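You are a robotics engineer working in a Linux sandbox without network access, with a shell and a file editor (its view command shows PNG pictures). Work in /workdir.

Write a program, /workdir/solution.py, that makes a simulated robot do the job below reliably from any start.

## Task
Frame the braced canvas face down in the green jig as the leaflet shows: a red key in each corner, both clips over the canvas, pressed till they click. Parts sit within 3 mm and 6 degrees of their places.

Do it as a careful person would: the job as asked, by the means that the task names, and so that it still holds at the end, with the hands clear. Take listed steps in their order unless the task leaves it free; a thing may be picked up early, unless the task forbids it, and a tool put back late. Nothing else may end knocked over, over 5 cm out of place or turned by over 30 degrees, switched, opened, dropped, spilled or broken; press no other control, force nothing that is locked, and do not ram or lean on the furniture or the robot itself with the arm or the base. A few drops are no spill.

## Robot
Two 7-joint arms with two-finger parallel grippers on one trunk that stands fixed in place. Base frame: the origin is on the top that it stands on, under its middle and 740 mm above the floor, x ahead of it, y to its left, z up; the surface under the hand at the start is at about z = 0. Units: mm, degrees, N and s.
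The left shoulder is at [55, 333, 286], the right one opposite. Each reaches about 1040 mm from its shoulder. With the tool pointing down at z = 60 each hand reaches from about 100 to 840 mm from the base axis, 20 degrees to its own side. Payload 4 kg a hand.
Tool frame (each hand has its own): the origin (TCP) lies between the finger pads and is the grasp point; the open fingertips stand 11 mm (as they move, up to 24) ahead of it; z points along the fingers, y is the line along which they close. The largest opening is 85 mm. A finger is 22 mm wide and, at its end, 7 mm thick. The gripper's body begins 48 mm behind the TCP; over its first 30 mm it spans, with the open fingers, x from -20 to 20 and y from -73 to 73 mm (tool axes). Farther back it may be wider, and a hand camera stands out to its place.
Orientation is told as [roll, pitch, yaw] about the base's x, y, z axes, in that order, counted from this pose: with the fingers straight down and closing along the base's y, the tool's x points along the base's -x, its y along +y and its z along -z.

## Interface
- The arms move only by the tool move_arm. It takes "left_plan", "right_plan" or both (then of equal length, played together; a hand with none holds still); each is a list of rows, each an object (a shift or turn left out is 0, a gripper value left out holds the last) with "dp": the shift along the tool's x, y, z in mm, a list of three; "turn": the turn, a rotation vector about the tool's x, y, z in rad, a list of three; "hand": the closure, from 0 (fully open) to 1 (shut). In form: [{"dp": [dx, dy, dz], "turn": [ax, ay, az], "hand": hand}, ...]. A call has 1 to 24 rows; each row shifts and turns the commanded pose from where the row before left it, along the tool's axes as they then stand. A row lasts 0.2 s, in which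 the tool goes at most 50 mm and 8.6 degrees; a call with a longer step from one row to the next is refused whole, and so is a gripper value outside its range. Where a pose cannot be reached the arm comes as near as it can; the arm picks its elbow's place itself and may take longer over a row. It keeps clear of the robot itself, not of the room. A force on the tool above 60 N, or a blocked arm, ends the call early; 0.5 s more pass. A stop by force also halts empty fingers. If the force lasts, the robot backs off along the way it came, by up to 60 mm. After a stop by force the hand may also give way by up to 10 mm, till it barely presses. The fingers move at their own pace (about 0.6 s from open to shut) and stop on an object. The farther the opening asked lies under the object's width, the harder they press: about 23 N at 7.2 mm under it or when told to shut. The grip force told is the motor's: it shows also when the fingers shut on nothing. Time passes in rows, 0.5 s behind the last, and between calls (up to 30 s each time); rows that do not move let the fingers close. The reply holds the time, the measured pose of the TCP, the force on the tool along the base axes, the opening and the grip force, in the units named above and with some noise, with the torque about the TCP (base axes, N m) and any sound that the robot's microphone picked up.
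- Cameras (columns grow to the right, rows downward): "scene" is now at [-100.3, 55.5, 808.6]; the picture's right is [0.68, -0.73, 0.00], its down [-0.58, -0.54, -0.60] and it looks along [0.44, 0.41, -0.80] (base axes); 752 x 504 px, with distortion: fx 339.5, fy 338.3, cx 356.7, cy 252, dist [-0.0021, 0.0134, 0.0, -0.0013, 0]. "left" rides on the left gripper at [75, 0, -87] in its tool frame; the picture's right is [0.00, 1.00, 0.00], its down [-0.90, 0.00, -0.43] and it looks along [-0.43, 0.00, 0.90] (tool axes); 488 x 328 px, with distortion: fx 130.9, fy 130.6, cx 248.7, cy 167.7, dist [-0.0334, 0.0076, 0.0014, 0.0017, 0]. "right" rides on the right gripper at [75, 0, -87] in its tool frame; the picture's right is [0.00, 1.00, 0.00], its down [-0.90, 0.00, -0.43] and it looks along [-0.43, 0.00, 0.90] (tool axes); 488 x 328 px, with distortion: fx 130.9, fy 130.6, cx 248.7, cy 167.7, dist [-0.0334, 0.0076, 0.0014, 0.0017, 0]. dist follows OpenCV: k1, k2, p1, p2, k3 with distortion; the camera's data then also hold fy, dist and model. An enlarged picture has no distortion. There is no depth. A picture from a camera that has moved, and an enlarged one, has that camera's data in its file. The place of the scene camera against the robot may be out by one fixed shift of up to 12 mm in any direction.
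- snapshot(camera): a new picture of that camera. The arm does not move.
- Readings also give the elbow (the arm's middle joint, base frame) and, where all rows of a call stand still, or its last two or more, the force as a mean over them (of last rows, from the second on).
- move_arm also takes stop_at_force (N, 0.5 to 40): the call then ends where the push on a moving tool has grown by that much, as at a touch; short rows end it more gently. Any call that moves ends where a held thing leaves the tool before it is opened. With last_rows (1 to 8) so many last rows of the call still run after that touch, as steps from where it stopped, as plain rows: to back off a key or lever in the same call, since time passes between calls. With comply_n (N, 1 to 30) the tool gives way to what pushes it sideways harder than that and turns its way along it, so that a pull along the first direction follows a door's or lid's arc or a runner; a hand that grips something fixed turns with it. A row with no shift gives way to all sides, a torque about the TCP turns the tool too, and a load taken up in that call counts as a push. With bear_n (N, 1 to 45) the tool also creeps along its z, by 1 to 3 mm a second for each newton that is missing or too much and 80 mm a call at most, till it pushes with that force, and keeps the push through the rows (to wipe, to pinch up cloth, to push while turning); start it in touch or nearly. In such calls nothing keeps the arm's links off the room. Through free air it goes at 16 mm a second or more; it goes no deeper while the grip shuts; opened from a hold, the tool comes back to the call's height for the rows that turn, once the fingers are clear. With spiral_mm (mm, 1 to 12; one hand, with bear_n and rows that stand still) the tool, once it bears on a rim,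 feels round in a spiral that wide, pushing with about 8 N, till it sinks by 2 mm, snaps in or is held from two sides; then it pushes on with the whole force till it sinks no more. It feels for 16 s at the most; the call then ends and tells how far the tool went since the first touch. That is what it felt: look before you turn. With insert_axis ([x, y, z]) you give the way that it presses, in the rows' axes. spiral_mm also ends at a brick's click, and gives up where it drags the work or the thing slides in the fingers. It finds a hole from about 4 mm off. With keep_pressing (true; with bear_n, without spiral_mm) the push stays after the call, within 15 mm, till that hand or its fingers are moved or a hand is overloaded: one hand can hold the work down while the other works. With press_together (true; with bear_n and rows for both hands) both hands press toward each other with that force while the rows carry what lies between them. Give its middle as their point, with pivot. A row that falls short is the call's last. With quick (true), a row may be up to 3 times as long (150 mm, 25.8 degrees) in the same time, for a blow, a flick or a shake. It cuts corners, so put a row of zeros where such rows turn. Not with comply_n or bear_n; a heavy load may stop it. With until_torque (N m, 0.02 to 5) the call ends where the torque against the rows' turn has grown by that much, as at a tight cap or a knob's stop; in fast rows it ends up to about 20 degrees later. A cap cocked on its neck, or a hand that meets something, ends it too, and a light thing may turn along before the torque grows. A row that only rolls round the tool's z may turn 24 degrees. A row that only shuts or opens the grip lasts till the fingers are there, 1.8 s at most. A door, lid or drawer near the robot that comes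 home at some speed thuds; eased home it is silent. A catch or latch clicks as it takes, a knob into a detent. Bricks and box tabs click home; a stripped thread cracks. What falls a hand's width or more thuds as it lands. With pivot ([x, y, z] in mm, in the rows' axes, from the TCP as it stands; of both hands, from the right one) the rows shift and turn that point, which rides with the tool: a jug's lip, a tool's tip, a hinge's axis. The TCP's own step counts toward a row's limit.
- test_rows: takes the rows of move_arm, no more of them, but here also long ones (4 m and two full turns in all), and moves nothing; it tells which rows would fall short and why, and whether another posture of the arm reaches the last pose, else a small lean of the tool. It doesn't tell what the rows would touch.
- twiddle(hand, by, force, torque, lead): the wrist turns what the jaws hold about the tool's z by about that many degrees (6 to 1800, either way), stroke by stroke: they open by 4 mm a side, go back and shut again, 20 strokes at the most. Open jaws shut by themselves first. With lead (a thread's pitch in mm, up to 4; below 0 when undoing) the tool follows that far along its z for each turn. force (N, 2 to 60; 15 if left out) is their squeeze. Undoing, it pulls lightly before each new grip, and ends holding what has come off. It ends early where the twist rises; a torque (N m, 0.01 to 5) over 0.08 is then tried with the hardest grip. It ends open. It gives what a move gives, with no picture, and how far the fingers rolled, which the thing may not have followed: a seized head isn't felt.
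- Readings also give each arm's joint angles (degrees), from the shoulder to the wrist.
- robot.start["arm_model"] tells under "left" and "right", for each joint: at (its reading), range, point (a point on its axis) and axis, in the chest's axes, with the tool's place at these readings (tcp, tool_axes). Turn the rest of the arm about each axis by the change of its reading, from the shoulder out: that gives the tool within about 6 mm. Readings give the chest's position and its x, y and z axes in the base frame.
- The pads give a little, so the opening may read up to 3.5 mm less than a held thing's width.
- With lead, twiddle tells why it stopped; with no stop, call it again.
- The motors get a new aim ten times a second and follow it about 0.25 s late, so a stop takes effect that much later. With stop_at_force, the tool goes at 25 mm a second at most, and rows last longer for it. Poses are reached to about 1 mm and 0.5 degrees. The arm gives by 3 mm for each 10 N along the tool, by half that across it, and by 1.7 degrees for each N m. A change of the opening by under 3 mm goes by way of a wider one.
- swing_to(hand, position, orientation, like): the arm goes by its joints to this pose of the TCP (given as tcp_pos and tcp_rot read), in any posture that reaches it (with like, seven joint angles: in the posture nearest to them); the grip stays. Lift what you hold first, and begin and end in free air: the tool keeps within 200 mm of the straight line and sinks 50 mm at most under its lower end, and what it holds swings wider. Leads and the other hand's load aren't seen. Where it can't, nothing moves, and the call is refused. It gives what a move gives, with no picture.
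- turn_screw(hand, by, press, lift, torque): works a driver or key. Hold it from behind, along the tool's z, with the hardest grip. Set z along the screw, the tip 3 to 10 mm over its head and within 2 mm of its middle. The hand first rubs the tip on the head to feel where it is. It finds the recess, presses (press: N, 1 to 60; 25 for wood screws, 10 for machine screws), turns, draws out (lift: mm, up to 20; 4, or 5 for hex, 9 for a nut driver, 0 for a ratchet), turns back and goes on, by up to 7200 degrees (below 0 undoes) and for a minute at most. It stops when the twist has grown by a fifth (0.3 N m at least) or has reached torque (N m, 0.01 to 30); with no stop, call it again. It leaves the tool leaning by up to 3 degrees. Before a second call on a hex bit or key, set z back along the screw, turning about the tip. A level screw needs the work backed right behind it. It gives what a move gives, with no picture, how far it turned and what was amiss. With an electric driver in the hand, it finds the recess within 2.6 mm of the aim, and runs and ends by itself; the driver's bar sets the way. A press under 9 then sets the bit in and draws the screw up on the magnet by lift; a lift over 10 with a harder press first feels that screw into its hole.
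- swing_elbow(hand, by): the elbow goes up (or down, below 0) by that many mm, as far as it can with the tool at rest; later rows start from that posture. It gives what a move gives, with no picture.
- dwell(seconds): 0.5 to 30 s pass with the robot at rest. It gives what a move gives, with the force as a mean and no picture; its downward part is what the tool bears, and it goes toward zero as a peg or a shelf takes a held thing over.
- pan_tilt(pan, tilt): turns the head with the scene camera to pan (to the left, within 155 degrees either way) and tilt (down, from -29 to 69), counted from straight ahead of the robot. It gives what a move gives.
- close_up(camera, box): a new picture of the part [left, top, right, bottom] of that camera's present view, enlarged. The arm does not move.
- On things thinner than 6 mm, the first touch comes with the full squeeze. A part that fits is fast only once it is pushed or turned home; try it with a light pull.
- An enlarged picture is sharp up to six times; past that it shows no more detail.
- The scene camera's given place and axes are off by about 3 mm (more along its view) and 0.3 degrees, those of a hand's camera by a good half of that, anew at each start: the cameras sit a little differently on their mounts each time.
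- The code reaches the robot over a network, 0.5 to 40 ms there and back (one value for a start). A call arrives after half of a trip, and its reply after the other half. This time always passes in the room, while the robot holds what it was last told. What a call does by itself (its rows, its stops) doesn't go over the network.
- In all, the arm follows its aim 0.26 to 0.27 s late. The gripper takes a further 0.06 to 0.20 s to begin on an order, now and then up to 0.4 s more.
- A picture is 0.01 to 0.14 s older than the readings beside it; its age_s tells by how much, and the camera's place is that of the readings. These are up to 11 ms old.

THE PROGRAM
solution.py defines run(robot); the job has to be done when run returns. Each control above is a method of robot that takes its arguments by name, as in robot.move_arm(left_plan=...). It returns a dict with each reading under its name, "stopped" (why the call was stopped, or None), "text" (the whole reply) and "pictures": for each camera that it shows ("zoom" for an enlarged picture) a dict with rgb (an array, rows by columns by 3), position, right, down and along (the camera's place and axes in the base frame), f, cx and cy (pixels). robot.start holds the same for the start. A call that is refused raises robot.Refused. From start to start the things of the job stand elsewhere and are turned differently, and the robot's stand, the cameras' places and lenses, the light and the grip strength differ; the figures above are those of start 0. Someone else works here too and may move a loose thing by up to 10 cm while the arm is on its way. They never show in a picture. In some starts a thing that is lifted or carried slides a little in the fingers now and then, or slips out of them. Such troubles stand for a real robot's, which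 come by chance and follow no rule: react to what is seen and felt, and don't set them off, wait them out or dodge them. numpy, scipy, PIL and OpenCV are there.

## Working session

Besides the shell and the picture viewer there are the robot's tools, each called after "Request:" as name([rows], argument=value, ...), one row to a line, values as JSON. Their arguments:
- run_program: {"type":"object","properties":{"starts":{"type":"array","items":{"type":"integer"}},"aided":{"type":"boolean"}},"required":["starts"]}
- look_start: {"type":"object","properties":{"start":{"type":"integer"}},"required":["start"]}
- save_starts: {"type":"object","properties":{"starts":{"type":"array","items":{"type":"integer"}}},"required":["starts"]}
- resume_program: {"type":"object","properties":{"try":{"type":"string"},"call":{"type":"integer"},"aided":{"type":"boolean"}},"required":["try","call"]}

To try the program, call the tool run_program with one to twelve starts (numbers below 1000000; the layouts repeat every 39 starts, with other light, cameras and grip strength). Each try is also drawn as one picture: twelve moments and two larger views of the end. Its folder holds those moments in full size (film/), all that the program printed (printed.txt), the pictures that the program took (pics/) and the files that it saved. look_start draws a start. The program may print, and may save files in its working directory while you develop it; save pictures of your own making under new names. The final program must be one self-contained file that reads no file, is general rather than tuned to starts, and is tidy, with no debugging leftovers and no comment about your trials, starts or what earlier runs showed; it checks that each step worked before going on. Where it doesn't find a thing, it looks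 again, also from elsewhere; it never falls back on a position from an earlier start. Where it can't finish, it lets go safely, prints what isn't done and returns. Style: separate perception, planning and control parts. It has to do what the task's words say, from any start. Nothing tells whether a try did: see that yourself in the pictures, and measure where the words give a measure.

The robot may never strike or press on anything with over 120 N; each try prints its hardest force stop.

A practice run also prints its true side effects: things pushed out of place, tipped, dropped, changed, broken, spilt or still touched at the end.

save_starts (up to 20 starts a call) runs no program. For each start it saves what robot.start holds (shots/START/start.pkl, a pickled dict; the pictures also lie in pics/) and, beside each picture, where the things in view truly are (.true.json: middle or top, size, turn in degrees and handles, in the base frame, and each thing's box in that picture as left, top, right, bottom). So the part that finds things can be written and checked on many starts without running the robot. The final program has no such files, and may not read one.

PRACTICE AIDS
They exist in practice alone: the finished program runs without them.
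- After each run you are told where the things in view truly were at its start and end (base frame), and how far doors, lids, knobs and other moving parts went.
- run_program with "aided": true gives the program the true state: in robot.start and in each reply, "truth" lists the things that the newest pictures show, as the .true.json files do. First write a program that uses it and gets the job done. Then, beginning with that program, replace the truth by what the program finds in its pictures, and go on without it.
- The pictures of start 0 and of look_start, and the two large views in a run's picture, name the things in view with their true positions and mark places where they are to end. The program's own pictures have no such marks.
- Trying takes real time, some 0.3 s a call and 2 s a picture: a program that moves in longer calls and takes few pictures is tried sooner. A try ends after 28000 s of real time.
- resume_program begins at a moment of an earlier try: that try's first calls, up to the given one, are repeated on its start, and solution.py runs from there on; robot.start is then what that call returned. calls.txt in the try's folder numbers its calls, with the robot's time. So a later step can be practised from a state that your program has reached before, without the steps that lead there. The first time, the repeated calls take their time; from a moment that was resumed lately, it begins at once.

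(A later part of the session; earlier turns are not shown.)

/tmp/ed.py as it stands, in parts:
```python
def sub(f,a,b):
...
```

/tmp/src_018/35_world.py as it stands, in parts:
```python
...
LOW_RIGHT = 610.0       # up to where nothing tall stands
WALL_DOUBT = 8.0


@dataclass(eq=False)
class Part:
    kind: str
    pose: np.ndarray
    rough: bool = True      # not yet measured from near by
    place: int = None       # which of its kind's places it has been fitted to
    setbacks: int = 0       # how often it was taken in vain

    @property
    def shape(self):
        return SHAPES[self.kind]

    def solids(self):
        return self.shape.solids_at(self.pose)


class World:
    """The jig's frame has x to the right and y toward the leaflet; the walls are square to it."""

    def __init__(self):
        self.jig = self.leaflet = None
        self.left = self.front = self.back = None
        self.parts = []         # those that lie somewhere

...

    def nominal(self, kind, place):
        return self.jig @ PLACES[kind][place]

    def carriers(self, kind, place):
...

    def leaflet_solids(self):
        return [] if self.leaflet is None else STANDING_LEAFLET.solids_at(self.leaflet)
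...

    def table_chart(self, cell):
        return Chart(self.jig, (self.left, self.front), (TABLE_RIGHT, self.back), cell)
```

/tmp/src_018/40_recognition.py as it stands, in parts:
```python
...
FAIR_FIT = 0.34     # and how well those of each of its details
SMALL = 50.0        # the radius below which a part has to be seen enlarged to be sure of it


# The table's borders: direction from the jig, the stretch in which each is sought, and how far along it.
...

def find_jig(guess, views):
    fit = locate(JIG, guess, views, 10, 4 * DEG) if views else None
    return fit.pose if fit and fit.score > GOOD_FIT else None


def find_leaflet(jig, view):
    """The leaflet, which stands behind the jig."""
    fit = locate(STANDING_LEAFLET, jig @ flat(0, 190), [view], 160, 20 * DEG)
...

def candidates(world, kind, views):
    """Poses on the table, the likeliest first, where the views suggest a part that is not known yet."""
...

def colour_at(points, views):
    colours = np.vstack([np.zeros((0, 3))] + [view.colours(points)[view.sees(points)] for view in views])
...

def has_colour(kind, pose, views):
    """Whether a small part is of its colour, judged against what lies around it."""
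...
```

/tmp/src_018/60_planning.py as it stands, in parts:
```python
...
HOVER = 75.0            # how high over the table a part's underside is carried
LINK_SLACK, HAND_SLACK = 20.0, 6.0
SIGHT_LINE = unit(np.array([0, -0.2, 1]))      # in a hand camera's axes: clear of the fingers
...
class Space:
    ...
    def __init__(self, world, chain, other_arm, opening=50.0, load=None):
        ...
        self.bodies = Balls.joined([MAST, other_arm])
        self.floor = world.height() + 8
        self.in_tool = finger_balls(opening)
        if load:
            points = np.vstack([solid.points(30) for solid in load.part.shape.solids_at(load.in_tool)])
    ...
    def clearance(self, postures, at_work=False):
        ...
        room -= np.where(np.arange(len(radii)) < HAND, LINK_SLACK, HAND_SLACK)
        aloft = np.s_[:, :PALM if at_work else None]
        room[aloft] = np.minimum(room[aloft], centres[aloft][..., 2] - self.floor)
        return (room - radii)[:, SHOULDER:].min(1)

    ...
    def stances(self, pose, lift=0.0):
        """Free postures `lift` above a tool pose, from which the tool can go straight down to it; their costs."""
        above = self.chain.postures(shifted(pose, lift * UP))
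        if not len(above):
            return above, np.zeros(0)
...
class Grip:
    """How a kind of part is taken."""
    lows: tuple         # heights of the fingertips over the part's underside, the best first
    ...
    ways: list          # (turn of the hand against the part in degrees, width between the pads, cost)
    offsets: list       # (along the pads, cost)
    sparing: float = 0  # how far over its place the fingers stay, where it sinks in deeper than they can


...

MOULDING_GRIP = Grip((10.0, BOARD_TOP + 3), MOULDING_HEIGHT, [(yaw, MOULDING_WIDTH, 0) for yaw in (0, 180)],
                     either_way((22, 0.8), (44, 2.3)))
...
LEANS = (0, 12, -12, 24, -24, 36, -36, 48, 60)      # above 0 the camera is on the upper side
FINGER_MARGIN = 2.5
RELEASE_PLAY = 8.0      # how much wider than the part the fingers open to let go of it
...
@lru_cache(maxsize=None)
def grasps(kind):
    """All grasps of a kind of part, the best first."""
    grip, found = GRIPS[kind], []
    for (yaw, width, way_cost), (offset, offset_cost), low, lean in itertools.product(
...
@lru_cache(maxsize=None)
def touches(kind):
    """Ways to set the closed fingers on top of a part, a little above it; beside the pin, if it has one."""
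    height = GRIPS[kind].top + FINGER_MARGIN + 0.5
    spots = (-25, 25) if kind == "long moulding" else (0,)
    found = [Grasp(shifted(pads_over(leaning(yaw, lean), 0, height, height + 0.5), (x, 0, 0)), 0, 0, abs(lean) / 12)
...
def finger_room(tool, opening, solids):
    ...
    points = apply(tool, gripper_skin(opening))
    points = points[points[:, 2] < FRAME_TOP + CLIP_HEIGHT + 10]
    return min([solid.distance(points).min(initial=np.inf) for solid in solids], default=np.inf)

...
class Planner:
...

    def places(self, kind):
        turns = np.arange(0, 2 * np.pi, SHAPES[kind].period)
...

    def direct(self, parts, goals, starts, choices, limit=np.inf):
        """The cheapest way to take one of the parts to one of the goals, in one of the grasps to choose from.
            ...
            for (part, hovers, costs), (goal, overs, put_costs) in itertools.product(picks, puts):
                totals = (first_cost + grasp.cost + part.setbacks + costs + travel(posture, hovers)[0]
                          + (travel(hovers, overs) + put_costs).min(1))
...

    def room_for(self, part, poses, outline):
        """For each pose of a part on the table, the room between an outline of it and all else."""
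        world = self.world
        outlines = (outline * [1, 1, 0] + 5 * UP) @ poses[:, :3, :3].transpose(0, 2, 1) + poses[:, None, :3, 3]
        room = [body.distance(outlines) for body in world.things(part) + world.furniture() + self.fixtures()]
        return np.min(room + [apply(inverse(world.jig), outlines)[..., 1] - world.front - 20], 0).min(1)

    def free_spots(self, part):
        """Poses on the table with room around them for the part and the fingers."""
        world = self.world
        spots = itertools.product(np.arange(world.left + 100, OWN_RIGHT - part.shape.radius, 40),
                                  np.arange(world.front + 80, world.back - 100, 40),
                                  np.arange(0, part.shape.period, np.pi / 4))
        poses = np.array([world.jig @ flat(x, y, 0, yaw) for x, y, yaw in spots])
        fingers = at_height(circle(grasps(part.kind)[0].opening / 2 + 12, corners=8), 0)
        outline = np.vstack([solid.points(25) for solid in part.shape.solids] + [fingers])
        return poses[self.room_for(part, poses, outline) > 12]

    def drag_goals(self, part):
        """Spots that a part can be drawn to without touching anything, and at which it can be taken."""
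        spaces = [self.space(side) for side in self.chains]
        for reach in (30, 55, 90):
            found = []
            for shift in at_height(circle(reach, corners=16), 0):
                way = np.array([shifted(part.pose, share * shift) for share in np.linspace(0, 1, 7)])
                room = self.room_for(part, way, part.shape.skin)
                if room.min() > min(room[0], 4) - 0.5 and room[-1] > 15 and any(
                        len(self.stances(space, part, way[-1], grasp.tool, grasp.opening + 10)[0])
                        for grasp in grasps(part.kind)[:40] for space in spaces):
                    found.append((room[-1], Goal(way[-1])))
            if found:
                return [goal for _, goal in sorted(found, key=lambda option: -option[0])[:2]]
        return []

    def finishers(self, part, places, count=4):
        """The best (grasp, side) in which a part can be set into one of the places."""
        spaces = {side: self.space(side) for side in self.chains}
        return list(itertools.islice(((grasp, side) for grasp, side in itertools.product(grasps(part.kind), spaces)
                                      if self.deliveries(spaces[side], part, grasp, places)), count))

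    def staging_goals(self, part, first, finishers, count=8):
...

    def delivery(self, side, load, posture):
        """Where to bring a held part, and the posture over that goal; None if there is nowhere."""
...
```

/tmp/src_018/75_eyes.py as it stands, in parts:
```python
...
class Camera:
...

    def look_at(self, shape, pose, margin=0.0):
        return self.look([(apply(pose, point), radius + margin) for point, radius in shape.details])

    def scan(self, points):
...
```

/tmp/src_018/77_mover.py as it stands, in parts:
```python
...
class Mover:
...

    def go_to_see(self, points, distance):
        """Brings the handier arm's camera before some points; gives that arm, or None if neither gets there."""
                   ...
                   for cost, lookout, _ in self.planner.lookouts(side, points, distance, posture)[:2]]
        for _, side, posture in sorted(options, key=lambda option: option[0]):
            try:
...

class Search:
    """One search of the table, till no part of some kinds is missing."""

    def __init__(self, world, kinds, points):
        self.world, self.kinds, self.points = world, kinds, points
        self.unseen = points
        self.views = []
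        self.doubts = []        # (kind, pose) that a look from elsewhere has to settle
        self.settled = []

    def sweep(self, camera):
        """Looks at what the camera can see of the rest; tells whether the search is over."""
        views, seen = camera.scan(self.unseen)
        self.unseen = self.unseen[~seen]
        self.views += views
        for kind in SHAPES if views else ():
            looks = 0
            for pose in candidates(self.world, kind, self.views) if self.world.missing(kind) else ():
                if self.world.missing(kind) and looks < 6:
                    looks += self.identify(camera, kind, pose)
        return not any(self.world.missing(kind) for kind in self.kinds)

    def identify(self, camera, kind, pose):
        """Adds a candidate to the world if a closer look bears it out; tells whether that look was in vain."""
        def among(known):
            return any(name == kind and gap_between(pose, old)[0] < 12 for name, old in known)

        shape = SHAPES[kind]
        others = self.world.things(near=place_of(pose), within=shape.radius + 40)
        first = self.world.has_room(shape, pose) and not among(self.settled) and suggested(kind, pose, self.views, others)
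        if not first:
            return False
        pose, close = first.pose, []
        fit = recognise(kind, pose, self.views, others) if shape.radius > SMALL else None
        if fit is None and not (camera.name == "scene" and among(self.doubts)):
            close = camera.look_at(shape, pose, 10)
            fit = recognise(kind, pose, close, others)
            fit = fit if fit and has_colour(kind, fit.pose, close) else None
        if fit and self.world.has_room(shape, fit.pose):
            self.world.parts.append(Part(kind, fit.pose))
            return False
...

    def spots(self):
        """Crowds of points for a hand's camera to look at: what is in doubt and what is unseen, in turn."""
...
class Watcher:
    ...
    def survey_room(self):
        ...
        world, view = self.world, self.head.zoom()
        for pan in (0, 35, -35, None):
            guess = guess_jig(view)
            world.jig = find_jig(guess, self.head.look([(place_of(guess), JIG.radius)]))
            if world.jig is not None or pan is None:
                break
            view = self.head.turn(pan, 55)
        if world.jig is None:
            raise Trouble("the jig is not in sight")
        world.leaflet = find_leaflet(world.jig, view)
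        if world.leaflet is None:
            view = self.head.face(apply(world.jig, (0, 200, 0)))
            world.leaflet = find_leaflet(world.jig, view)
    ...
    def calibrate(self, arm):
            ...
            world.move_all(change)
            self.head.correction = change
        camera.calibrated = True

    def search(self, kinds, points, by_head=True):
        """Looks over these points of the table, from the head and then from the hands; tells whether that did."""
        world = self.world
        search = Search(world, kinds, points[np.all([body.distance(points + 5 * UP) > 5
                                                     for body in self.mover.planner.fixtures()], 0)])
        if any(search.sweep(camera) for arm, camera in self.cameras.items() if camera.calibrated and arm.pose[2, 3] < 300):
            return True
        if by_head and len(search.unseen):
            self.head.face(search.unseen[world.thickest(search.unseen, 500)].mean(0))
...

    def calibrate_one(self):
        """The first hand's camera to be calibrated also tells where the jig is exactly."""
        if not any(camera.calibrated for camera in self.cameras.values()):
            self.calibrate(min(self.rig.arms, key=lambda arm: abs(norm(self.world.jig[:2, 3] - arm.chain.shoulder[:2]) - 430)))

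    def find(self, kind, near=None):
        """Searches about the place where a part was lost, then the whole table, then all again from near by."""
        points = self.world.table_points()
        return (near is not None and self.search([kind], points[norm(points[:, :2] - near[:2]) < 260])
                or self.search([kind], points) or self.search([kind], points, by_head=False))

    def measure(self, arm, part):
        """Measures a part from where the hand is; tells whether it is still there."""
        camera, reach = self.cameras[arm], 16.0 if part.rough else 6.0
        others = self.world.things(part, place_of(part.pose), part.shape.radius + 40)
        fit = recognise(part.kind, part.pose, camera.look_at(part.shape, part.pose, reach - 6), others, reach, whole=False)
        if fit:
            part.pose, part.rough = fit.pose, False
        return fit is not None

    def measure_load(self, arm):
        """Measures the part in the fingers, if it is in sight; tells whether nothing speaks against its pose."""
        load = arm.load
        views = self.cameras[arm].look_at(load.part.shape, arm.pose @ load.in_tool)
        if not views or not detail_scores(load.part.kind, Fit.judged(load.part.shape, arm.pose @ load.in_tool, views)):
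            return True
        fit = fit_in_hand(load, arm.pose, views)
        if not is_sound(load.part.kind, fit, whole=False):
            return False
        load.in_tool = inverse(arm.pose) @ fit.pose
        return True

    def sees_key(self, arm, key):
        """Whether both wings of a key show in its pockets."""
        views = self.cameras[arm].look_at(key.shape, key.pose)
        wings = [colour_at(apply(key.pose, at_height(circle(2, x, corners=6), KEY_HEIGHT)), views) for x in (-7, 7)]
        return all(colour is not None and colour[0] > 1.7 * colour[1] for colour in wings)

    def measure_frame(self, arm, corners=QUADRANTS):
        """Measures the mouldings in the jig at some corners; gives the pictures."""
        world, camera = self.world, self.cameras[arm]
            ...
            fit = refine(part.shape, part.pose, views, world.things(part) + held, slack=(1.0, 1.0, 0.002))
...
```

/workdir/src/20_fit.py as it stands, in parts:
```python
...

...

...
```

```bash
cd /workdir; cat > /tmp/e2.py <<'E'
exec(open('/tmp/ed.py').read())
F='src/20_fit.py'
between(F,'def locate(','def fit_mount(','''def locate(shape, pose, views, reach, turn, others=(), height=0.0, tilt=0.0):
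    """Where a thing is that is within `reach` and `turn` about z of the pose; it may be out in height and tilt too."""
    slack = np.array([5.0, 5.0, height, tilt, tilt, 0.1])
    pose = align(shape, pose, views, reach, turn, others)
    return refine(shape, pose, views, others, ALL_MOVES[slack > 0], slack[slack > 0])


''')
W='src/35_world.py'
between(W,'@dataclass(eq=False)\nclass Part:','class World:','''@dataclass(eq=False)
class Part:
    kind: str
    shape: Shape            # upright or toppled
    pose: np.ndarray
    place: int = None       # which of its kind's places it has been fitted to
    rough: bool = True      # not yet measured from near by
    wear: float = 0.0       # grows with each try at it, so that the others get their turn

    @property
    def toppled(self):
        return self.shape is not SHAPES[self.kind]

    @property
    def astray(self):
        """Whether it is toppled or lies on something."""
        return self.toppled or self.pose[2, 3] > 1

    def solids(self):
        return self.shape.solids_at(self.pose)


''')
sub(W,'''    def nominal(self, kind, place):
        return self.jig @ PLACES[kind][place]
''','''    def next_kind(self):
        return next(filter(self.open_places, PLACES), None)

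    def nominal(self, kind, place):
        return self.jig @ PLACES[kind][place]

    def in_place(self, part, place):
        distance, angle = part.shape.gap_between(part.pose, self.nominal(part.kind, place))
        return distance < TOLERANCE[0] and angle < TOLERANCE[1] and not part.toppled

    def has_twin(self, kind, pose):
        """Whether a part of the kind is known to lie there already."""
        return any(norm(part.pose[:2, 3] - pose[:2, 3]) < 14 for part in self.parts if part.kind == kind)
''')
sub(W,'''WALL_DOUBT = 8.0
''','''WALL_DOUBT = 8.0
TOLERANCE = (2.6, 4 * DEG)      # how far from its place a part may sit
TABLE = Solid(prism(rectangle(-3000, 3000, -3000, 3000), -100, 0))
''')
sub(W,'''    def leaflet_solids(self):''','''    def settled(self, shape, pose):
        """How a part comes to rest on the table and the things if it is let down over the pose."""
        level = levelled(pose, 0)
        points = shape.skin * np.r_[1 - 2.5 / np.abs(shape.skin[:, :2]).max(0), 1]
        lifts = np.max([solid.top(apply(level, points)) for solid in self.things()], 0) - points[:, 2]
        if lifts.max() < 0.1:
            return level
        # The lowest plane that lifts each point enough: its height, and its slopes split by their sign.
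        terms = np.c_[np.ones(len(points)), points[:, :2], -points[:, :2]]
        plane = linprog([1] + [1.5] * 4, -terms, -lifts, bounds=[(0, None)] + [(0, 0.5)] * 4).x
        along_x, along_y = np.arctan(plane[1:3] - plane[3:])
        return level @ rigid(plane[0] * UP, (along_y, -along_x, 0))

    def leaflet_solids(self):''')
between(W,'    def table_chart(',None,'''    def chart_over(self, points, margin, cell):
        local = apply(inverse(self.jig), points)[:, :2]
        low = np.maximum(local.min(0) - margin, (self.left, self.front))
        return Chart(self.jig, low, np.minimum(local.max(0) + margin, (TABLE_RIGHT, self.back)), cell)
''')
R='src/40_recognition.py'
sub(R,'''SMALL = 50.0        # the radius below which a part has to be seen enlarged to be sure of it

''','''LEDGES = (BOARD_TOP, BOARD_TOP + LIP_HEIGHT + CLOTH, BOARD_TOP + BLOCK_HEIGHT, FRAME_TOP)     # where a part may land
''')
between(R,'def find_jig(','def find_leaflet(','''def find_jig(guess, views):
    """The jig's pose; its height tells by how much that of the camera is out."""
    fit = locate(JIG, guess, views, 10, 4 * DEG, height=12) if views else None
    return fit.pose if fit and fit.score > GOOD_FIT else None


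''')
between(R,'def candidates(','def colour_at(','''def candidates(world, kind, views, points, fallen):
    """(shape, pose), the likeliest first, where the views suggest a part that is not known yet.

    A part that may have fallen is also sought toppled, and on top of the other things.
    """
    upright, found = SHAPES[kind], []
    cell, most, sag = (1.5, 40, 4) if upright.small else (3, 10, 14)
    layers = [(world.chart_over(points, upright.radius + 20, cell), 0.0)]
    if fallen:
        layers += [(world.chart_over(JIG.corners_at(world.jig), 2 * upright.radius, cell), z) for z in LEDGES]
    for shape, (chart, z) in itertools.product(LIES[kind] if fallen else [upright], layers):
        for score, pose in chart.matches(shape, views, 8 if z else 40, z):
            rests = [pose] * (z == 0) + ([world.settled(shape, pose)] if fallen and score > 0.28 else [])
            found += [(score, shape, rest) for rest in rests
                      if score > 0.28 and abs(rest[2, 3] - z) < sag and (rest is pose or rest[2, 3] > 0)
                      and world.has_room(shape, rest) and not world.has_twin(kind, rest)]
    return [(shape, pose) for _, shape, pose in sorted(found, key=lambda option: -option[0])[:most]]


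def fit_near(shape, pose, views, others, reach):
    """The best fit near a pose. A part that lies level keeps its height, whatever the camera's may be out by."""
    tilted = pose[2, 2] < np.cos(0.5 * DEG)
    fit = locate(shape, pose, views, reach, shape.period / 2 if shape.small else reach / shape.radius, others,
                 height=0 if shape.small else 2, tilt=0.06 * tilted)
    return fit if tilted else replace(fit, pose=levelled(fit.pose, pose[2, 3]))


def suggested(shape, pose, views, others):
    """The fit of a candidate, if the views make a closer look at it worth while."""
    if shape.small:
        fit = refine(shape, pose, views, others, reach=4)
        return fit if fit.score > 0.3 and has_colour(fit, views) else None
    fit = fit_near(shape, pose, views, others, 16)
    return fit if fit.score > 0.45 and min(fit.detail_scores, default=1) > 0.25 else None


def is_sound(fit, whole=False):
    """Whether a fit bears out a part's details: nearly all of them, or else those that are in sight."""
    enough = len(fit.detail_scores) >= min(len(fit.shape.details), 3) if whole else len(fit.points) > 12
    return enough and fit.score > GOOD_FIT and min(fit.detail_scores, default=1) > FAIR_FIT


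def recognise(shapes, pose, views, others=(), reach=8.0, whole=True):
    """The fit of a part near the pose, if the views show one. The first of the shapes is the likeliest."""
    fits = [fit_near(shape, pose, views, others, reach) for shape in shapes if views]
    fit = max(fits, key=lambda fit: fit.score + 0.03 * (fit.shape is shapes[0]), default=None)
    return fit if fit and is_sound(fit, whole) else None


''')
between(R,'def has_colour(',None,'''def has_colour(fit, views):
    """Whether a small part is of its colour, judged against what lies around it."""
    if fit.shape.cue == "any":
        return True
    body = colour_at(apply(fit.pose, prism(circle(2.5, corners=6), 1, 6)), views)
    ground = colour_at(apply(fit.pose, at_height(circle(fit.shape.radius + 12, corners=16), 0)), views)
    if body is None or ground is None:
        return False
    if fit.shape.cue == "red":
        return is_red(body)
    r, g, _ = body / ground
    return r < 1.2 * g and g < 0.85


def is_red(colours):
    """Red, or pink with glare; not gold, brown or grey."""
    r, g, b = np.moveaxis(colours, -1, 0)
    return r - g > np.maximum(0.13 * r, 3 * (g - b))


def shows_key(seat, views):
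    """Whether there is red in both pockets of a key's place, and none about them."""
    def red_share(outline):
        points = apply(seat, at_height(outline, KEY_HEIGHT))
        red = np.hstack([[]] + [is_red(view.colours(points)[view.sees(points)]) for view in views])
        return red.mean() if len(red) > len(points) / 3 else np.nan
    wings = [red_share(circle(2, x, corners=12)) for x in (-6, 6)]
    return all(share > 0.5 for share in wings) and red_share(circle(1) * (15, 10)) < 0.12


def fit_in_hand(load, tool, views):
    """Where a held part is; it may have slid down between the pads."""
    shape, pose = load.part.shape, tool @ load.in_tool
    twists = in_axes(tool, ALL_MOVES)
    slack = (0.7, 0.4, 1.0, 0.01, 0.01, 0.3 if shape is SHAPES["clip"] else 0.01)
    fits = [refine(shape, shifted(pose, -slide * UP), views, (), twists, slack, reach=9) for slide in (0, 5, 8, 11)]
    return max(fits, key=lambda fit: fit.score + 0.07 * (fit is fits[0]))
''')
E
python3 /tmp/e2.py
```

```text
(no output)
```

```bash
cd /workdir; cat > /tmp/e3.py <<'E'
exec(open('/tmp/ed.py').read())
R='src/40_recognition.py'
sub(R,'''    if fit.shape.cue == "red":
        return is_red(body)
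    r, g, _ = body / ground
    return r < 1.2 * g and g < 0.85
''','''    return is_red(body) if fit.shape.cue == "red" else body[0] < 1.25 * body[1] and body.sum() < 0.85 * ground.sum()
''')
P='src/60_planning.py'
sub(P,'''        self.floor = world.height() + 8
''','''        self.floor = world.height() + 8
        self.jig = Solid(prism(rectangle(*np.outer(BOARD_HALF, (-1, 1)).ravel()), 0, self.floor)).moved(world.jig)
''')
sub(P,'''        aloft = np.s_[:, :PALM if at_work else None]
        room[aloft] = np.minimum(room[aloft], centres[aloft][..., 2] - self.floor)
''','''        if at_work:
            behind = centres[:, :PALM]
            room[:, :PALM] = np.min([room[:, :PALM], behind[..., 2] - LOOSE_HEIGHT, self.jig.distance(behind)], 0)
        else:
            room = np.minimum(room, centres[..., 2] - self.floor)
''')
sub(P,'''LINK_SLACK, HAND_SLACK''','''LOOSE_HEIGHT = MOULDING_HEIGHT + PIN_HEIGHT
LINK_SLACK, HAND_SLACK''')
sub(P,'''        above = self.chain.postures(shifted(pose, lift * UP))
        if not len(above):''','''        above = self.chain.postures(shifted(pose, lift * UP)) if pose[2, 2] < -0.4 else np.zeros((0, 7))
        if not len(above):''')
between(P,'MOULDING_GRIP = ','FINGER_MARGIN =','''def across(width, cost=0.0):
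    return [(yaw, width, cost) for yaw in (0, 180)]


def lengthwise(width, cost=0.0):
    return [(yaw, width, cost) for yaw in (-90, 90)]


MOULDING_GRIP = Grip((9.5, BOARD_TOP + 3), MOULDING_HEIGHT, across(MOULDING_WIDTH), either_way((22, 0.8), (44, 2.3)))
KNOB = 2 * CLIP_RADIUS
GRIPS = {
    SHAPES["long moulding"]: MOULDING_GRIP,
    SHAPES["short moulding"]: MOULDING_GRIP,
    SHAPES["canvas"]: Grip((5.0,), CANVAS_HEIGHT, lengthwise(BRACE_WIDTH), either_way((15, 0.5))),
    SHAPES["key"]: Grip((4.8, 10), KEY_HEIGHT, lengthwise(2 * KEY[0]) + across(2 * KEY[1], 2.5), either_way((6, 4))),
    KEY_ON_SIDE: Grip((3.0,), 2 * KEY[1], across(2 * KEY[0]) + lengthwise(KEY_HEIGHT, 1), either_way((6, 0))),
    KEY_ON_END: Grip((3.0,), 2 * KEY[0], across(2 * KEY[1]) + lengthwise(KEY_HEIGHT, 1), either_way((6, 0))),
    SHAPES["clip"]: Grip((5.5,), CLIP_HEIGHT, [(yaw - 90, KNOB, abs(yaw) / 120) for yaw in range(-150, 181, 30)],
                         either_way((6, 4))),
    CLIP_ON_TOP: Grip((3.0,), CLIP_HEIGHT, across(KNOB), either_way((5, 0))),
    **{shape: Grip((3.0,), KNOB, across(KNOB), either_way((8.5, 0), (11, 1))) for shape in CLIPS_ON_SIDE}}
LEANS = (0, 12, -12, 24, -24, 36, -36, 48, 60)      # above 0 the camera is on the upper side
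RIGHTING = 72 * DEG     # how far a toppled part is turned; it falls the rest of the way
''')
sub(P,'''    offsets: list       # (along the pads, cost)
    sparing: float = 0  # how far over its place the fingers stay, where it sinks in deeper than they can
''','''    offsets: list       # (along the pads, cost)
''')
sub(P,'''    """How a kind of part is taken."""''','''    """How a shape is taken."""''')
sub(P,'''def grasps(kind):
    """All grasps of a kind of part, the best first."""
    grip, found = GRIPS[kind], []''','''def grasps(shape):
    """All grasps of a shape, the best first."""
    grip, found = GRIPS[shape], []''')
sub(P,'''def touches(kind):
    """Ways to set the closed fingers on top of a part, a little above it; beside the pin, if it has one."""
    height = GRIPS[kind].top + FINGER_MARGIN + 0.5
    spots = (-25, 25) if kind == "long moulding" else (0,)''','''def touches(shape):
    """Ways to set the closed fingers on top of a shape, a little above it; beside the pin, if it has one."""
    height = GRIPS[shape].top + FINGER_MARGIN + 0.5
    spots = (-25, 25) if shape is SHAPES["long moulding"] else (0,)''')
sub(P,'''    points = points[points[:, 2] < FRAME_TOP + CLIP_HEIGHT + 10]
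''','''    points = points[points[:, 2] < tool[2, 3] + 40]
''')
between(P,'    def places(self, kind):','    def direct(','''    def targets(self, part):
        """Where a part is wanted: in an open place or, if it is toppled, turned up just over the table."""
        turns = part.shape.like_turns
        if not part.toppled:
            return [Goal(self.world.seat(part.kind, place) @ turn, place)
                    for place in self.world.open_places(part.kind) for turn in turns]
        tilt = rigid(turn=(0, -RIGHTING, 0))
        tilt = shifted(tilt, (14 - part.shape.corners_at(tilt)[:, 2].min()) * UP)
        spots = np.unique(self.free_spots(part, 45)[:, :2, 3], axis=0)
        costs = [np.abs(norm(spots - chain.shoulder[:2]) - 560) + 0.3 * norm(spots - self.world.jig[:2, 3])
                 for chain in self.chains.values()]
        return [Goal(flat(*spots[i], 0, yaw * DEG) @ tilt @ turn)
                for cost in costs for i in np.argsort(cost)[:6:5] for yaw in range(0, 360, 45) for turn in turns]

    def fingers_fit(self, part, pose, tool, opening):
        """Whether the open fingers would have room around the part, if it lay at the pose."""
        solids = self.world.things(part, place_of(pose @ tool), 110) + part.shape.solids_at(pose) + [TABLE]
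        return finger_room(pose @ tool, opening, solids) > FINGER_MARGIN

    def stances(self, space, part, pose, tool, opening):
        postures, costs = space.stances(pose @ tool, lift_from(pose))
        fit = len(postures) and self.fingers_fit(part, pose, tool, opening)
        return (postures, costs) if fit else (postures[:0], costs[:0])

    def deliveries(self, space, part, grasp, goals):
        """(goal, postures over it, their costs) for the goals that a part can be brought to in a grasp."""
        options = []
        for goal in goals:
            sinks = POCKET_DEPTH * (part.kind == "key" and goal.place is not None)      # further than the fingers go
            options.append((goal, *self.stances(space, part, shifted(goal.pose, sinks * UP), grasp.tool,
                                                grasp.width + RELEASE_PLAY)))
        return [option for option in options if len(option[1])]

''')
sub(P,'part.setbacks + costs','part.wear + costs')
between(P,'    def room_for(','    def delivery(','''    def room_for(self, part, poses, outline):
        """For each of some poses of a part at one height, the room between an outline of it and all else."""
        world = self.world
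        outlines = (outline * [1, 1, 0] + 3 * UP) @ poses[:, :3, :3].transpose(0, 2, 1) + poses[:, None, :3, 3]
        things = [solid for solid in world.things(part) if solid.corners[:, 2].max() > poses[0, 2, 3] + 1]
        room = [body.distance(outlines) for body in things + world.furniture() + self.fixtures()]
        return np.min(room + [apply(inverse(world.jig), outlines)[..., 1] - world.front - 20], 0).min(1)

    def free_spots(self, part, room=12):
        """Poses on the table with room around them for the part and the fingers."""
        world = self.world
        spots = itertools.product(np.arange(world.left + 100, OWN_RIGHT - part.shape.radius, 40),
                                  np.arange(world.front + 80, world.back - 100, 40),
                                  np.arange(0, part.shape.period, np.pi / 4))
        poses = np.array([world.jig @ flat(x, y, 0, yaw) for x, y, yaw in spots])
        fingers = at_height(circle(grasps(part.shape)[0].opening / 2 + 12, corners=8), 0)
        outline = np.vstack([solid.points(25) for solid in part.shape.solids] + [fingers])
        return poses[self.room_for(part, poses, outline) > room]

    def drag_goals(self, part):
        """Spots that a part can be drawn to without touching anything, and at which it can be taken."""
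        spaces = [self.space(side) for side in self.chains]
        for reach in (15, 30, 55, 90)[0 if part.shape.small else 1:]:
            found = []
            for shift in at_height(circle(reach, corners=16), 0):
                way = np.array([shifted(part.pose, share * shift) for share in np.linspace(0, 1, 7)])
                room = self.room_for(part, way, part.shape.skin)
                if room.min() > min(room[0], 4) - 0.5 and room[-1] > reach / 4 and any(
                        len(self.stances(space, part, way[-1], grasp.tool, grasp.opening + 5)[0])
                        for grasp in grasps(part.shape)[:40] for space in spaces):
                    found.append((room[-1], Goal(way[-1])))
            if found:
                return [goal for _, goal in sorted(found, key=lambda option: -option[0])[:2]]
        return []

    def finishers(self, part, targets, count=4):
        """The best (grasp, side) in which a part can be brought to one of its targets."""
        spaces = {side: self.space(side) for side in self.chains}
        return list(itertools.islice(((grasp, side) for grasp, side in itertools.product(grasps(part.shape), spaces)
                                      if self.deliveries(spaces[side], part, grasp, targets)), count))

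    def staging_goals(self, part, first, finishers, count=8):
        """Free spots in reach of the first arm at which the part can be taken in a finishing grasp."""
        spaces = {side: self.space(side) for side in self.chains}

        def awkwardness(pose):
            sides = {first, finishers[0][1]}
            return (max(abs(norm(pose[:2, 3] - self.chains[side].shoulder[:2]) - 460) for side in sides)
                    + 0.15 * norm(place_of(pose) - place_of(self.world.jig)))
        spots = sorted(self.free_spots(part), key=awkwardness)[:200]
        good = (Goal(pose) for pose in spots if any(
            len(self.stances(spaces[side], part, pose, grasp.tool, grasp.opening)[0]) for grasp, side in finishers))
        return list(itertools.islice(good, count))

    def transfer(self, parts, starts):
        """What to do next with one of some like parts: take it to a target or to a handier spot, or draw it free."""
        def cheapest(options):
            return min(filter(None, options), key=lambda option: option.cost, default=None)

        targets, choices = self.targets(parts[0]), grasps(parts[0].shape)
        finishers = self.finishers(parts[0], targets)
        if not finishers:
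            return None
        return (self.direct(parts, targets, starts, choices, max(4.0, finishers[-1][0].cost + 0.1))
                or cheapest(self.direct([part], self.staging_goals(part, side, finishers), {side: start}, choices)
                            for part, (side, start) in itertools.product(parts, starts.items()))
                or self.direct(parts, targets, starts, choices)
                or cheapest(self.direct([part], self.drag_goals(part), starts, touches(part.shape)) for part in parts))

    def goals_for(self, side, load):
        """Lists of goals for a held part, the most wanted first."""
        part = load.part
        targets = self.targets(part)
        if load.goal:
            yield [goal for goal in [load.goal] if load.tries or goal.place is None]
            yield targets if load.tries else []
        finishers = self.finishers(part, targets)
        yield self.staging_goals(part, side, finishers, 20) if finishers else []
        yield [Goal(pose) for pose in self.random.permutation(self.free_spots(part))[:150]]

''')
E
python3 /tmp/e3.py; grep -n "lift_from" src/*.py
```

```text
src/60_planning.py:250:def lift_from(pose):
src/60_planning.py:282:        postures, costs = space.stances(pose @ tool, lift_from(pose))
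src/80_job.py:29:        arm.rise(lift_from(part.pose))
src/80_job.py:37:        arm.rise(lift_from(part.pose) - 5)
src/80_job.py:60:        arm.rise(lift_from(pose))Traceback (most recent call last):
  File "/tmp/e3.py", line 22, in <module>
    sub(P,'''LINK_SLACK, HAND_SLACK''','''LOOSE_HEIGHT = MOULDING_HEIGHT + PIN_HEIGHT
    ~~~^^^^^^^^^^^^^^^^^^^^^^^^^^^^^^^^^^^^^^^^^^^^^^^^^^^^^^^^^^^^^^^^^^^^^^^^^^^^^^
    LINK_SLACK, HAND_SLACK''')
    ^^^^^^^^^^^^^^^^^^^^^^^^^^
  File "<string>", line 3, in sub
AssertionError: ('/workdir/src/60_planning.py', 2, 'LINK_SLACK, HAND_SLACK')
```

```bash
cd /workdir; cp /tmp/src_018/60_planning.py src/; python3 - <<'E'
s=open('/tmp/e3.py').read()
i=s.index("R='src/40"); j=s.index("P='src/60")
s=s[:i]+s[j:]
s=s.replace("""sub(P,'''LINK_SLACK, HAND_SLACK''','''LOOSE_HEIGHT = MOULDING_HEIGHT + PIN_HEIGHT
LINK_SLACK, HAND_SLACK''')""","""sub(P,'''LINK_SLACK, HAND_SLACK =''','''LOOSE_HEIGHT = MOULDING_HEIGHT + PIN_HEIGHT
LINK_SLACK, HAND_SLACK =''')""")
exec(s)
E
cat > /tmp/e4.py <<'E'
exec(open('/tmp/ed.py').read())
Y='src/75_eyes.py'
sub(Y,'''    def look_at(self, shape, pose, margin=0.0):
        return self.look([(apply(pose, point), radius + margin) for point, radius in shape.details])
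''','''    def look_at(self, shape, pose, margin=0.0, middle=False):
        spots = shape.details + [((0, 0, 20), 45)] * (middle and not shape.small)
        return self.look([(apply(pose, point), radius + margin) for point, radius in spots])
''')
V='src/77_mover.py'
between(V,'class Search:','    def spots(self):','''class Search:
    """One search of the table, till no part of some kinds is missing."""

    def __init__(self, world, kinds, points, fallen):
        self.world, self.kinds, self.points, self.fallen = world, kinds, points, fallen
        self.unseen = points
        self.views = []
        self.doubts = []        # (kind, pose) that a look from elsewhere has to settle
        self.settled = []

    def sweep(self, camera):
        """Looks at what the camera can see of the rest; tells whether the search is over."""
        world = self.world
        views, seen = camera.scan(self.unseen)
        self.unseen = self.unseen[~seen]
        self.views += views
        for kind in filter(world.missing, SHAPES if views else ()):
            looks = 0
            for shape, pose in candidates(world, kind, self.views, self.points, self.fallen and kind in self.kinds):
                if world.missing(kind) and looks < 6:
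                    looks += self.identify(camera, kind, shape, pose)
        return not any(map(world.missing, self.kinds))

    def identify(self, camera, kind, shape, pose):
        """Adds a candidate to the world if a closer look bears it out; tells whether that look was in vain."""
        def among(known):
            offsets = [np.abs(place_of(pose) - place_of(old)) for name, old in known if name == kind]
            return any(norm(offset[:2]) < 12 and offset[2] < 4 for offset in offsets)

        world = self.world
        others = world.things(near=place_of(pose), within=shape.radius + 40)
        first = world.has_room(shape, pose) and not among(self.settled) and suggested(shape, pose, self.views, others)
        if not first:
            return False
        pose, close = world.settled(shape, first.pose) if pose[2, 3] else first.pose, []
        fit = None if shape.small else recognise([shape], pose, self.views, others)
        if fit is None and not (camera.name == "scene" and among(self.doubts)):
            close = camera.look_at(shape, pose, 10)
            fit = recognise(LIES[kind] if self.fallen else [shape], pose, close, others)
            fit = fit if fit and has_colour(fit, close) else None
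        if fit and world.has_room(fit.shape, fit.pose) and not world.has_twin(kind, fit.pose):
            world.parts.append(Part(kind, fit.shape, fit.pose))
            return False
        if close and shape.small and (camera.name != "scene" or not suggested(shape, pose, close, others)):
            self.settled.append((kind, pose))
        elif not among(self.doubts) and (close or not shape.small):
            self.doubts.append((kind, pose))
        return bool(close)

''')
sub(V,'''        for pan in (0, 35, -35, None):
            guess = guess_jig(view)
            world.jig = find_jig(guess, self.head.look([(place_of(guess), JIG.radius)]))
            if world.jig is not None or pan is None:
                break
            view = self.head.turn(pan, 55)
        if world.jig is None:
            raise Trouble("the jig is not in sight")
''','''        for pan in (0, 35, -35, None):
            guess = guess_jig(view)
            jig = find_jig(guess, self.head.look([(place_of(guess), JIG.radius)]))
            if jig is not None:
                break
            if pan is None:
                raise Trouble("the jig is not in sight")
            view = self.head.turn(pan, 55)
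        self.head.correction = rigid(-jig[2, 3] * UP)
        world.jig, view.pose = levelled(jig, 0), self.head.pose()
''')
sub(V,'''            self.head.correction = change
''','''            self.head.correction = change @ self.head.correction
''')
sub(V,'''    def search(self, kinds, points, by_head=True):''','''    def search(self, kinds, points, fallen=True, by_head=True):''')
sub(V,'''        search = Search(world, kinds, points[np.all([body.distance(points + 5 * UP) > 5
                                                     for body in self.mover.planner.fixtures()], 0)])
        if any(search.sweep(camera) for arm, camera in self.cameras.items() if camera.calibrated and arm.pose[2, 3] < 300):
            return True
''','''        bare = np.all([body.distance(points + 5 * UP) > 5 for body in self.mover.planner.fixtures()], 0)
        search = Search(world, kinds, points[bare], fallen)
        if any(map(search.sweep, self.cameras_at_hand())):
            return True
''')
between(V,'    def calibrate_one(self):','    def measure_frame(','''    def calibrate_one(self):
        """The first hand's camera to be calibrated also tells where the jig is exactly."""
        def awkwardness(arm):
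            return abs(norm(self.world.jig[:2, 3] - arm.chain.shoulder[:2]) - 430)
        if not any(camera.calibrated for camera in self.cameras.values()):
            self.calibrate(min(self.rig.arms, key=awkwardness))

    def cameras_at_hand(self):
        return [camera for arm, camera in self.cameras.items() if camera.calibrated and arm.pose[2, 3] < 300]

    def cameras_on(self, points):
        """Cameras that look at some points from one place after another."""
        yield from self.cameras_at_hand()
        for distance in (190, 260):
            arm = self.mover.go_to_see(points, distance, afresh=True)
            yield from [self.cameras[arm]] if arm else []
        for arm in self.rig.arms:
            self.mover.rest(arm)
        self.head.face(points.mean(0))
        yield self.head

    def find(self, kind, near=None):
        """Searches about the spot where a part was lost, then the whole table, its places, and all from near by."""
        points = self.world.table_points()
        found = (near is not None and self.search([kind], points[norm(points[:, :2] - near[:2]) < 260])
                 or self.search([kind], points) or self.find_in_place(kind)
                 or self.search([kind], points, by_head=False))
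        for part, place in itertools.product(self.world.loose(kind), self.world.open_places(kind)):
            if self.world.in_place(part, place):
                part.place = place
        return found

    def find_in_place(self, kind):
        """Looks whether missing parts have fallen right into their places."""
        for place in self.world.open_places(kind):
            part = Part(kind, SHAPES[kind], self.world.seat(kind, place), place)
            if self.world.missing(kind) and self.inspect(part):
                self.world.parts.append(part)
        return not self.world.missing(kind)

    def measure(self, camera, part):
        """Measures a part from where a camera is; tells whether it shows the part."""
        reach = 16.0 if part.rough else 6.0
        others = self.world.things(part, place_of(part.pose), part.shape.radius + 40)
        shapes = sorted(LIES[part.kind], key=lambda shape: shape is not part.shape)
        views = camera.look_at(part.shape, part.pose, reach - 6, middle=True)
        fit = recognise(shapes if part.place is None else shapes[:1], part.pose, views, others, reach, whole=False)
        if fit:
            part.shape, part.pose, part.rough = fit.shape, fit.pose, False
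        return fit is not None

    def shows(self, camera, part):
        """Whether a camera shows a part that was fitted."""
        if part.kind == "key":
            return shows_key(part.pose, camera.look_at(part.shape, part.pose))
        return self.measure(camera, part)

    def inspect(self, part):
        """Whether a part that was fitted is to be seen there, if need be from elsewhere."""
        details = apply(part.pose, [point for point, _ in part.shape.details])
        return any(self.shows(camera, part) for camera in self.cameras_on(details))

    def measure_load(self, arm):
        """Measures the part in the fingers, if it is in sight; tells whether nothing speaks against its pose."""
        load, shape = arm.load, arm.load.part.shape
        views = self.cameras[arm].look_at(shape, arm.pose @ load.in_tool, middle=True)
        if not Fit.judged(shape, arm.pose @ load.in_tool, views).detail_scores:
            return True
        fit = fit_in_hand(load, arm.pose, views)
        if is_sound(fit):
            load.in_tool = inverse(arm.pose) @ fit.pose
        return is_sound(fit)

''')
sub(V,'''            if fit.score > GOOD_FIT and detail_scores(part.kind, fit):''','''            if fit.score > GOOD_FIT and fit.detail_scores:''')
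between(V,'    def go_to_see(','        for _, side, posture in sorted','''    def go_to_see(self, points, distance, afresh=False):
        """Brings the handier arm's camera before some points, afresh from another side; gives that arm, if any."""
        def is_new(side, posture):
            arm = self.rig.arm(side)
            return gap_between(arm.pose, arm.chain.tools(posture)[0])[1] > 50 * DEG

        options = []
        for side, (posture, first_cost) in self.starts().items():
            options += [(first_cost + cost, side, lookout)
                        for cost, lookout, _ in self.planner.lookouts(side, points, distance, posture)
                        if not afresh or is_new(side, lookout)][:2]
''')
E
python3 /tmp/e4.py
```

```text
(no output)
```

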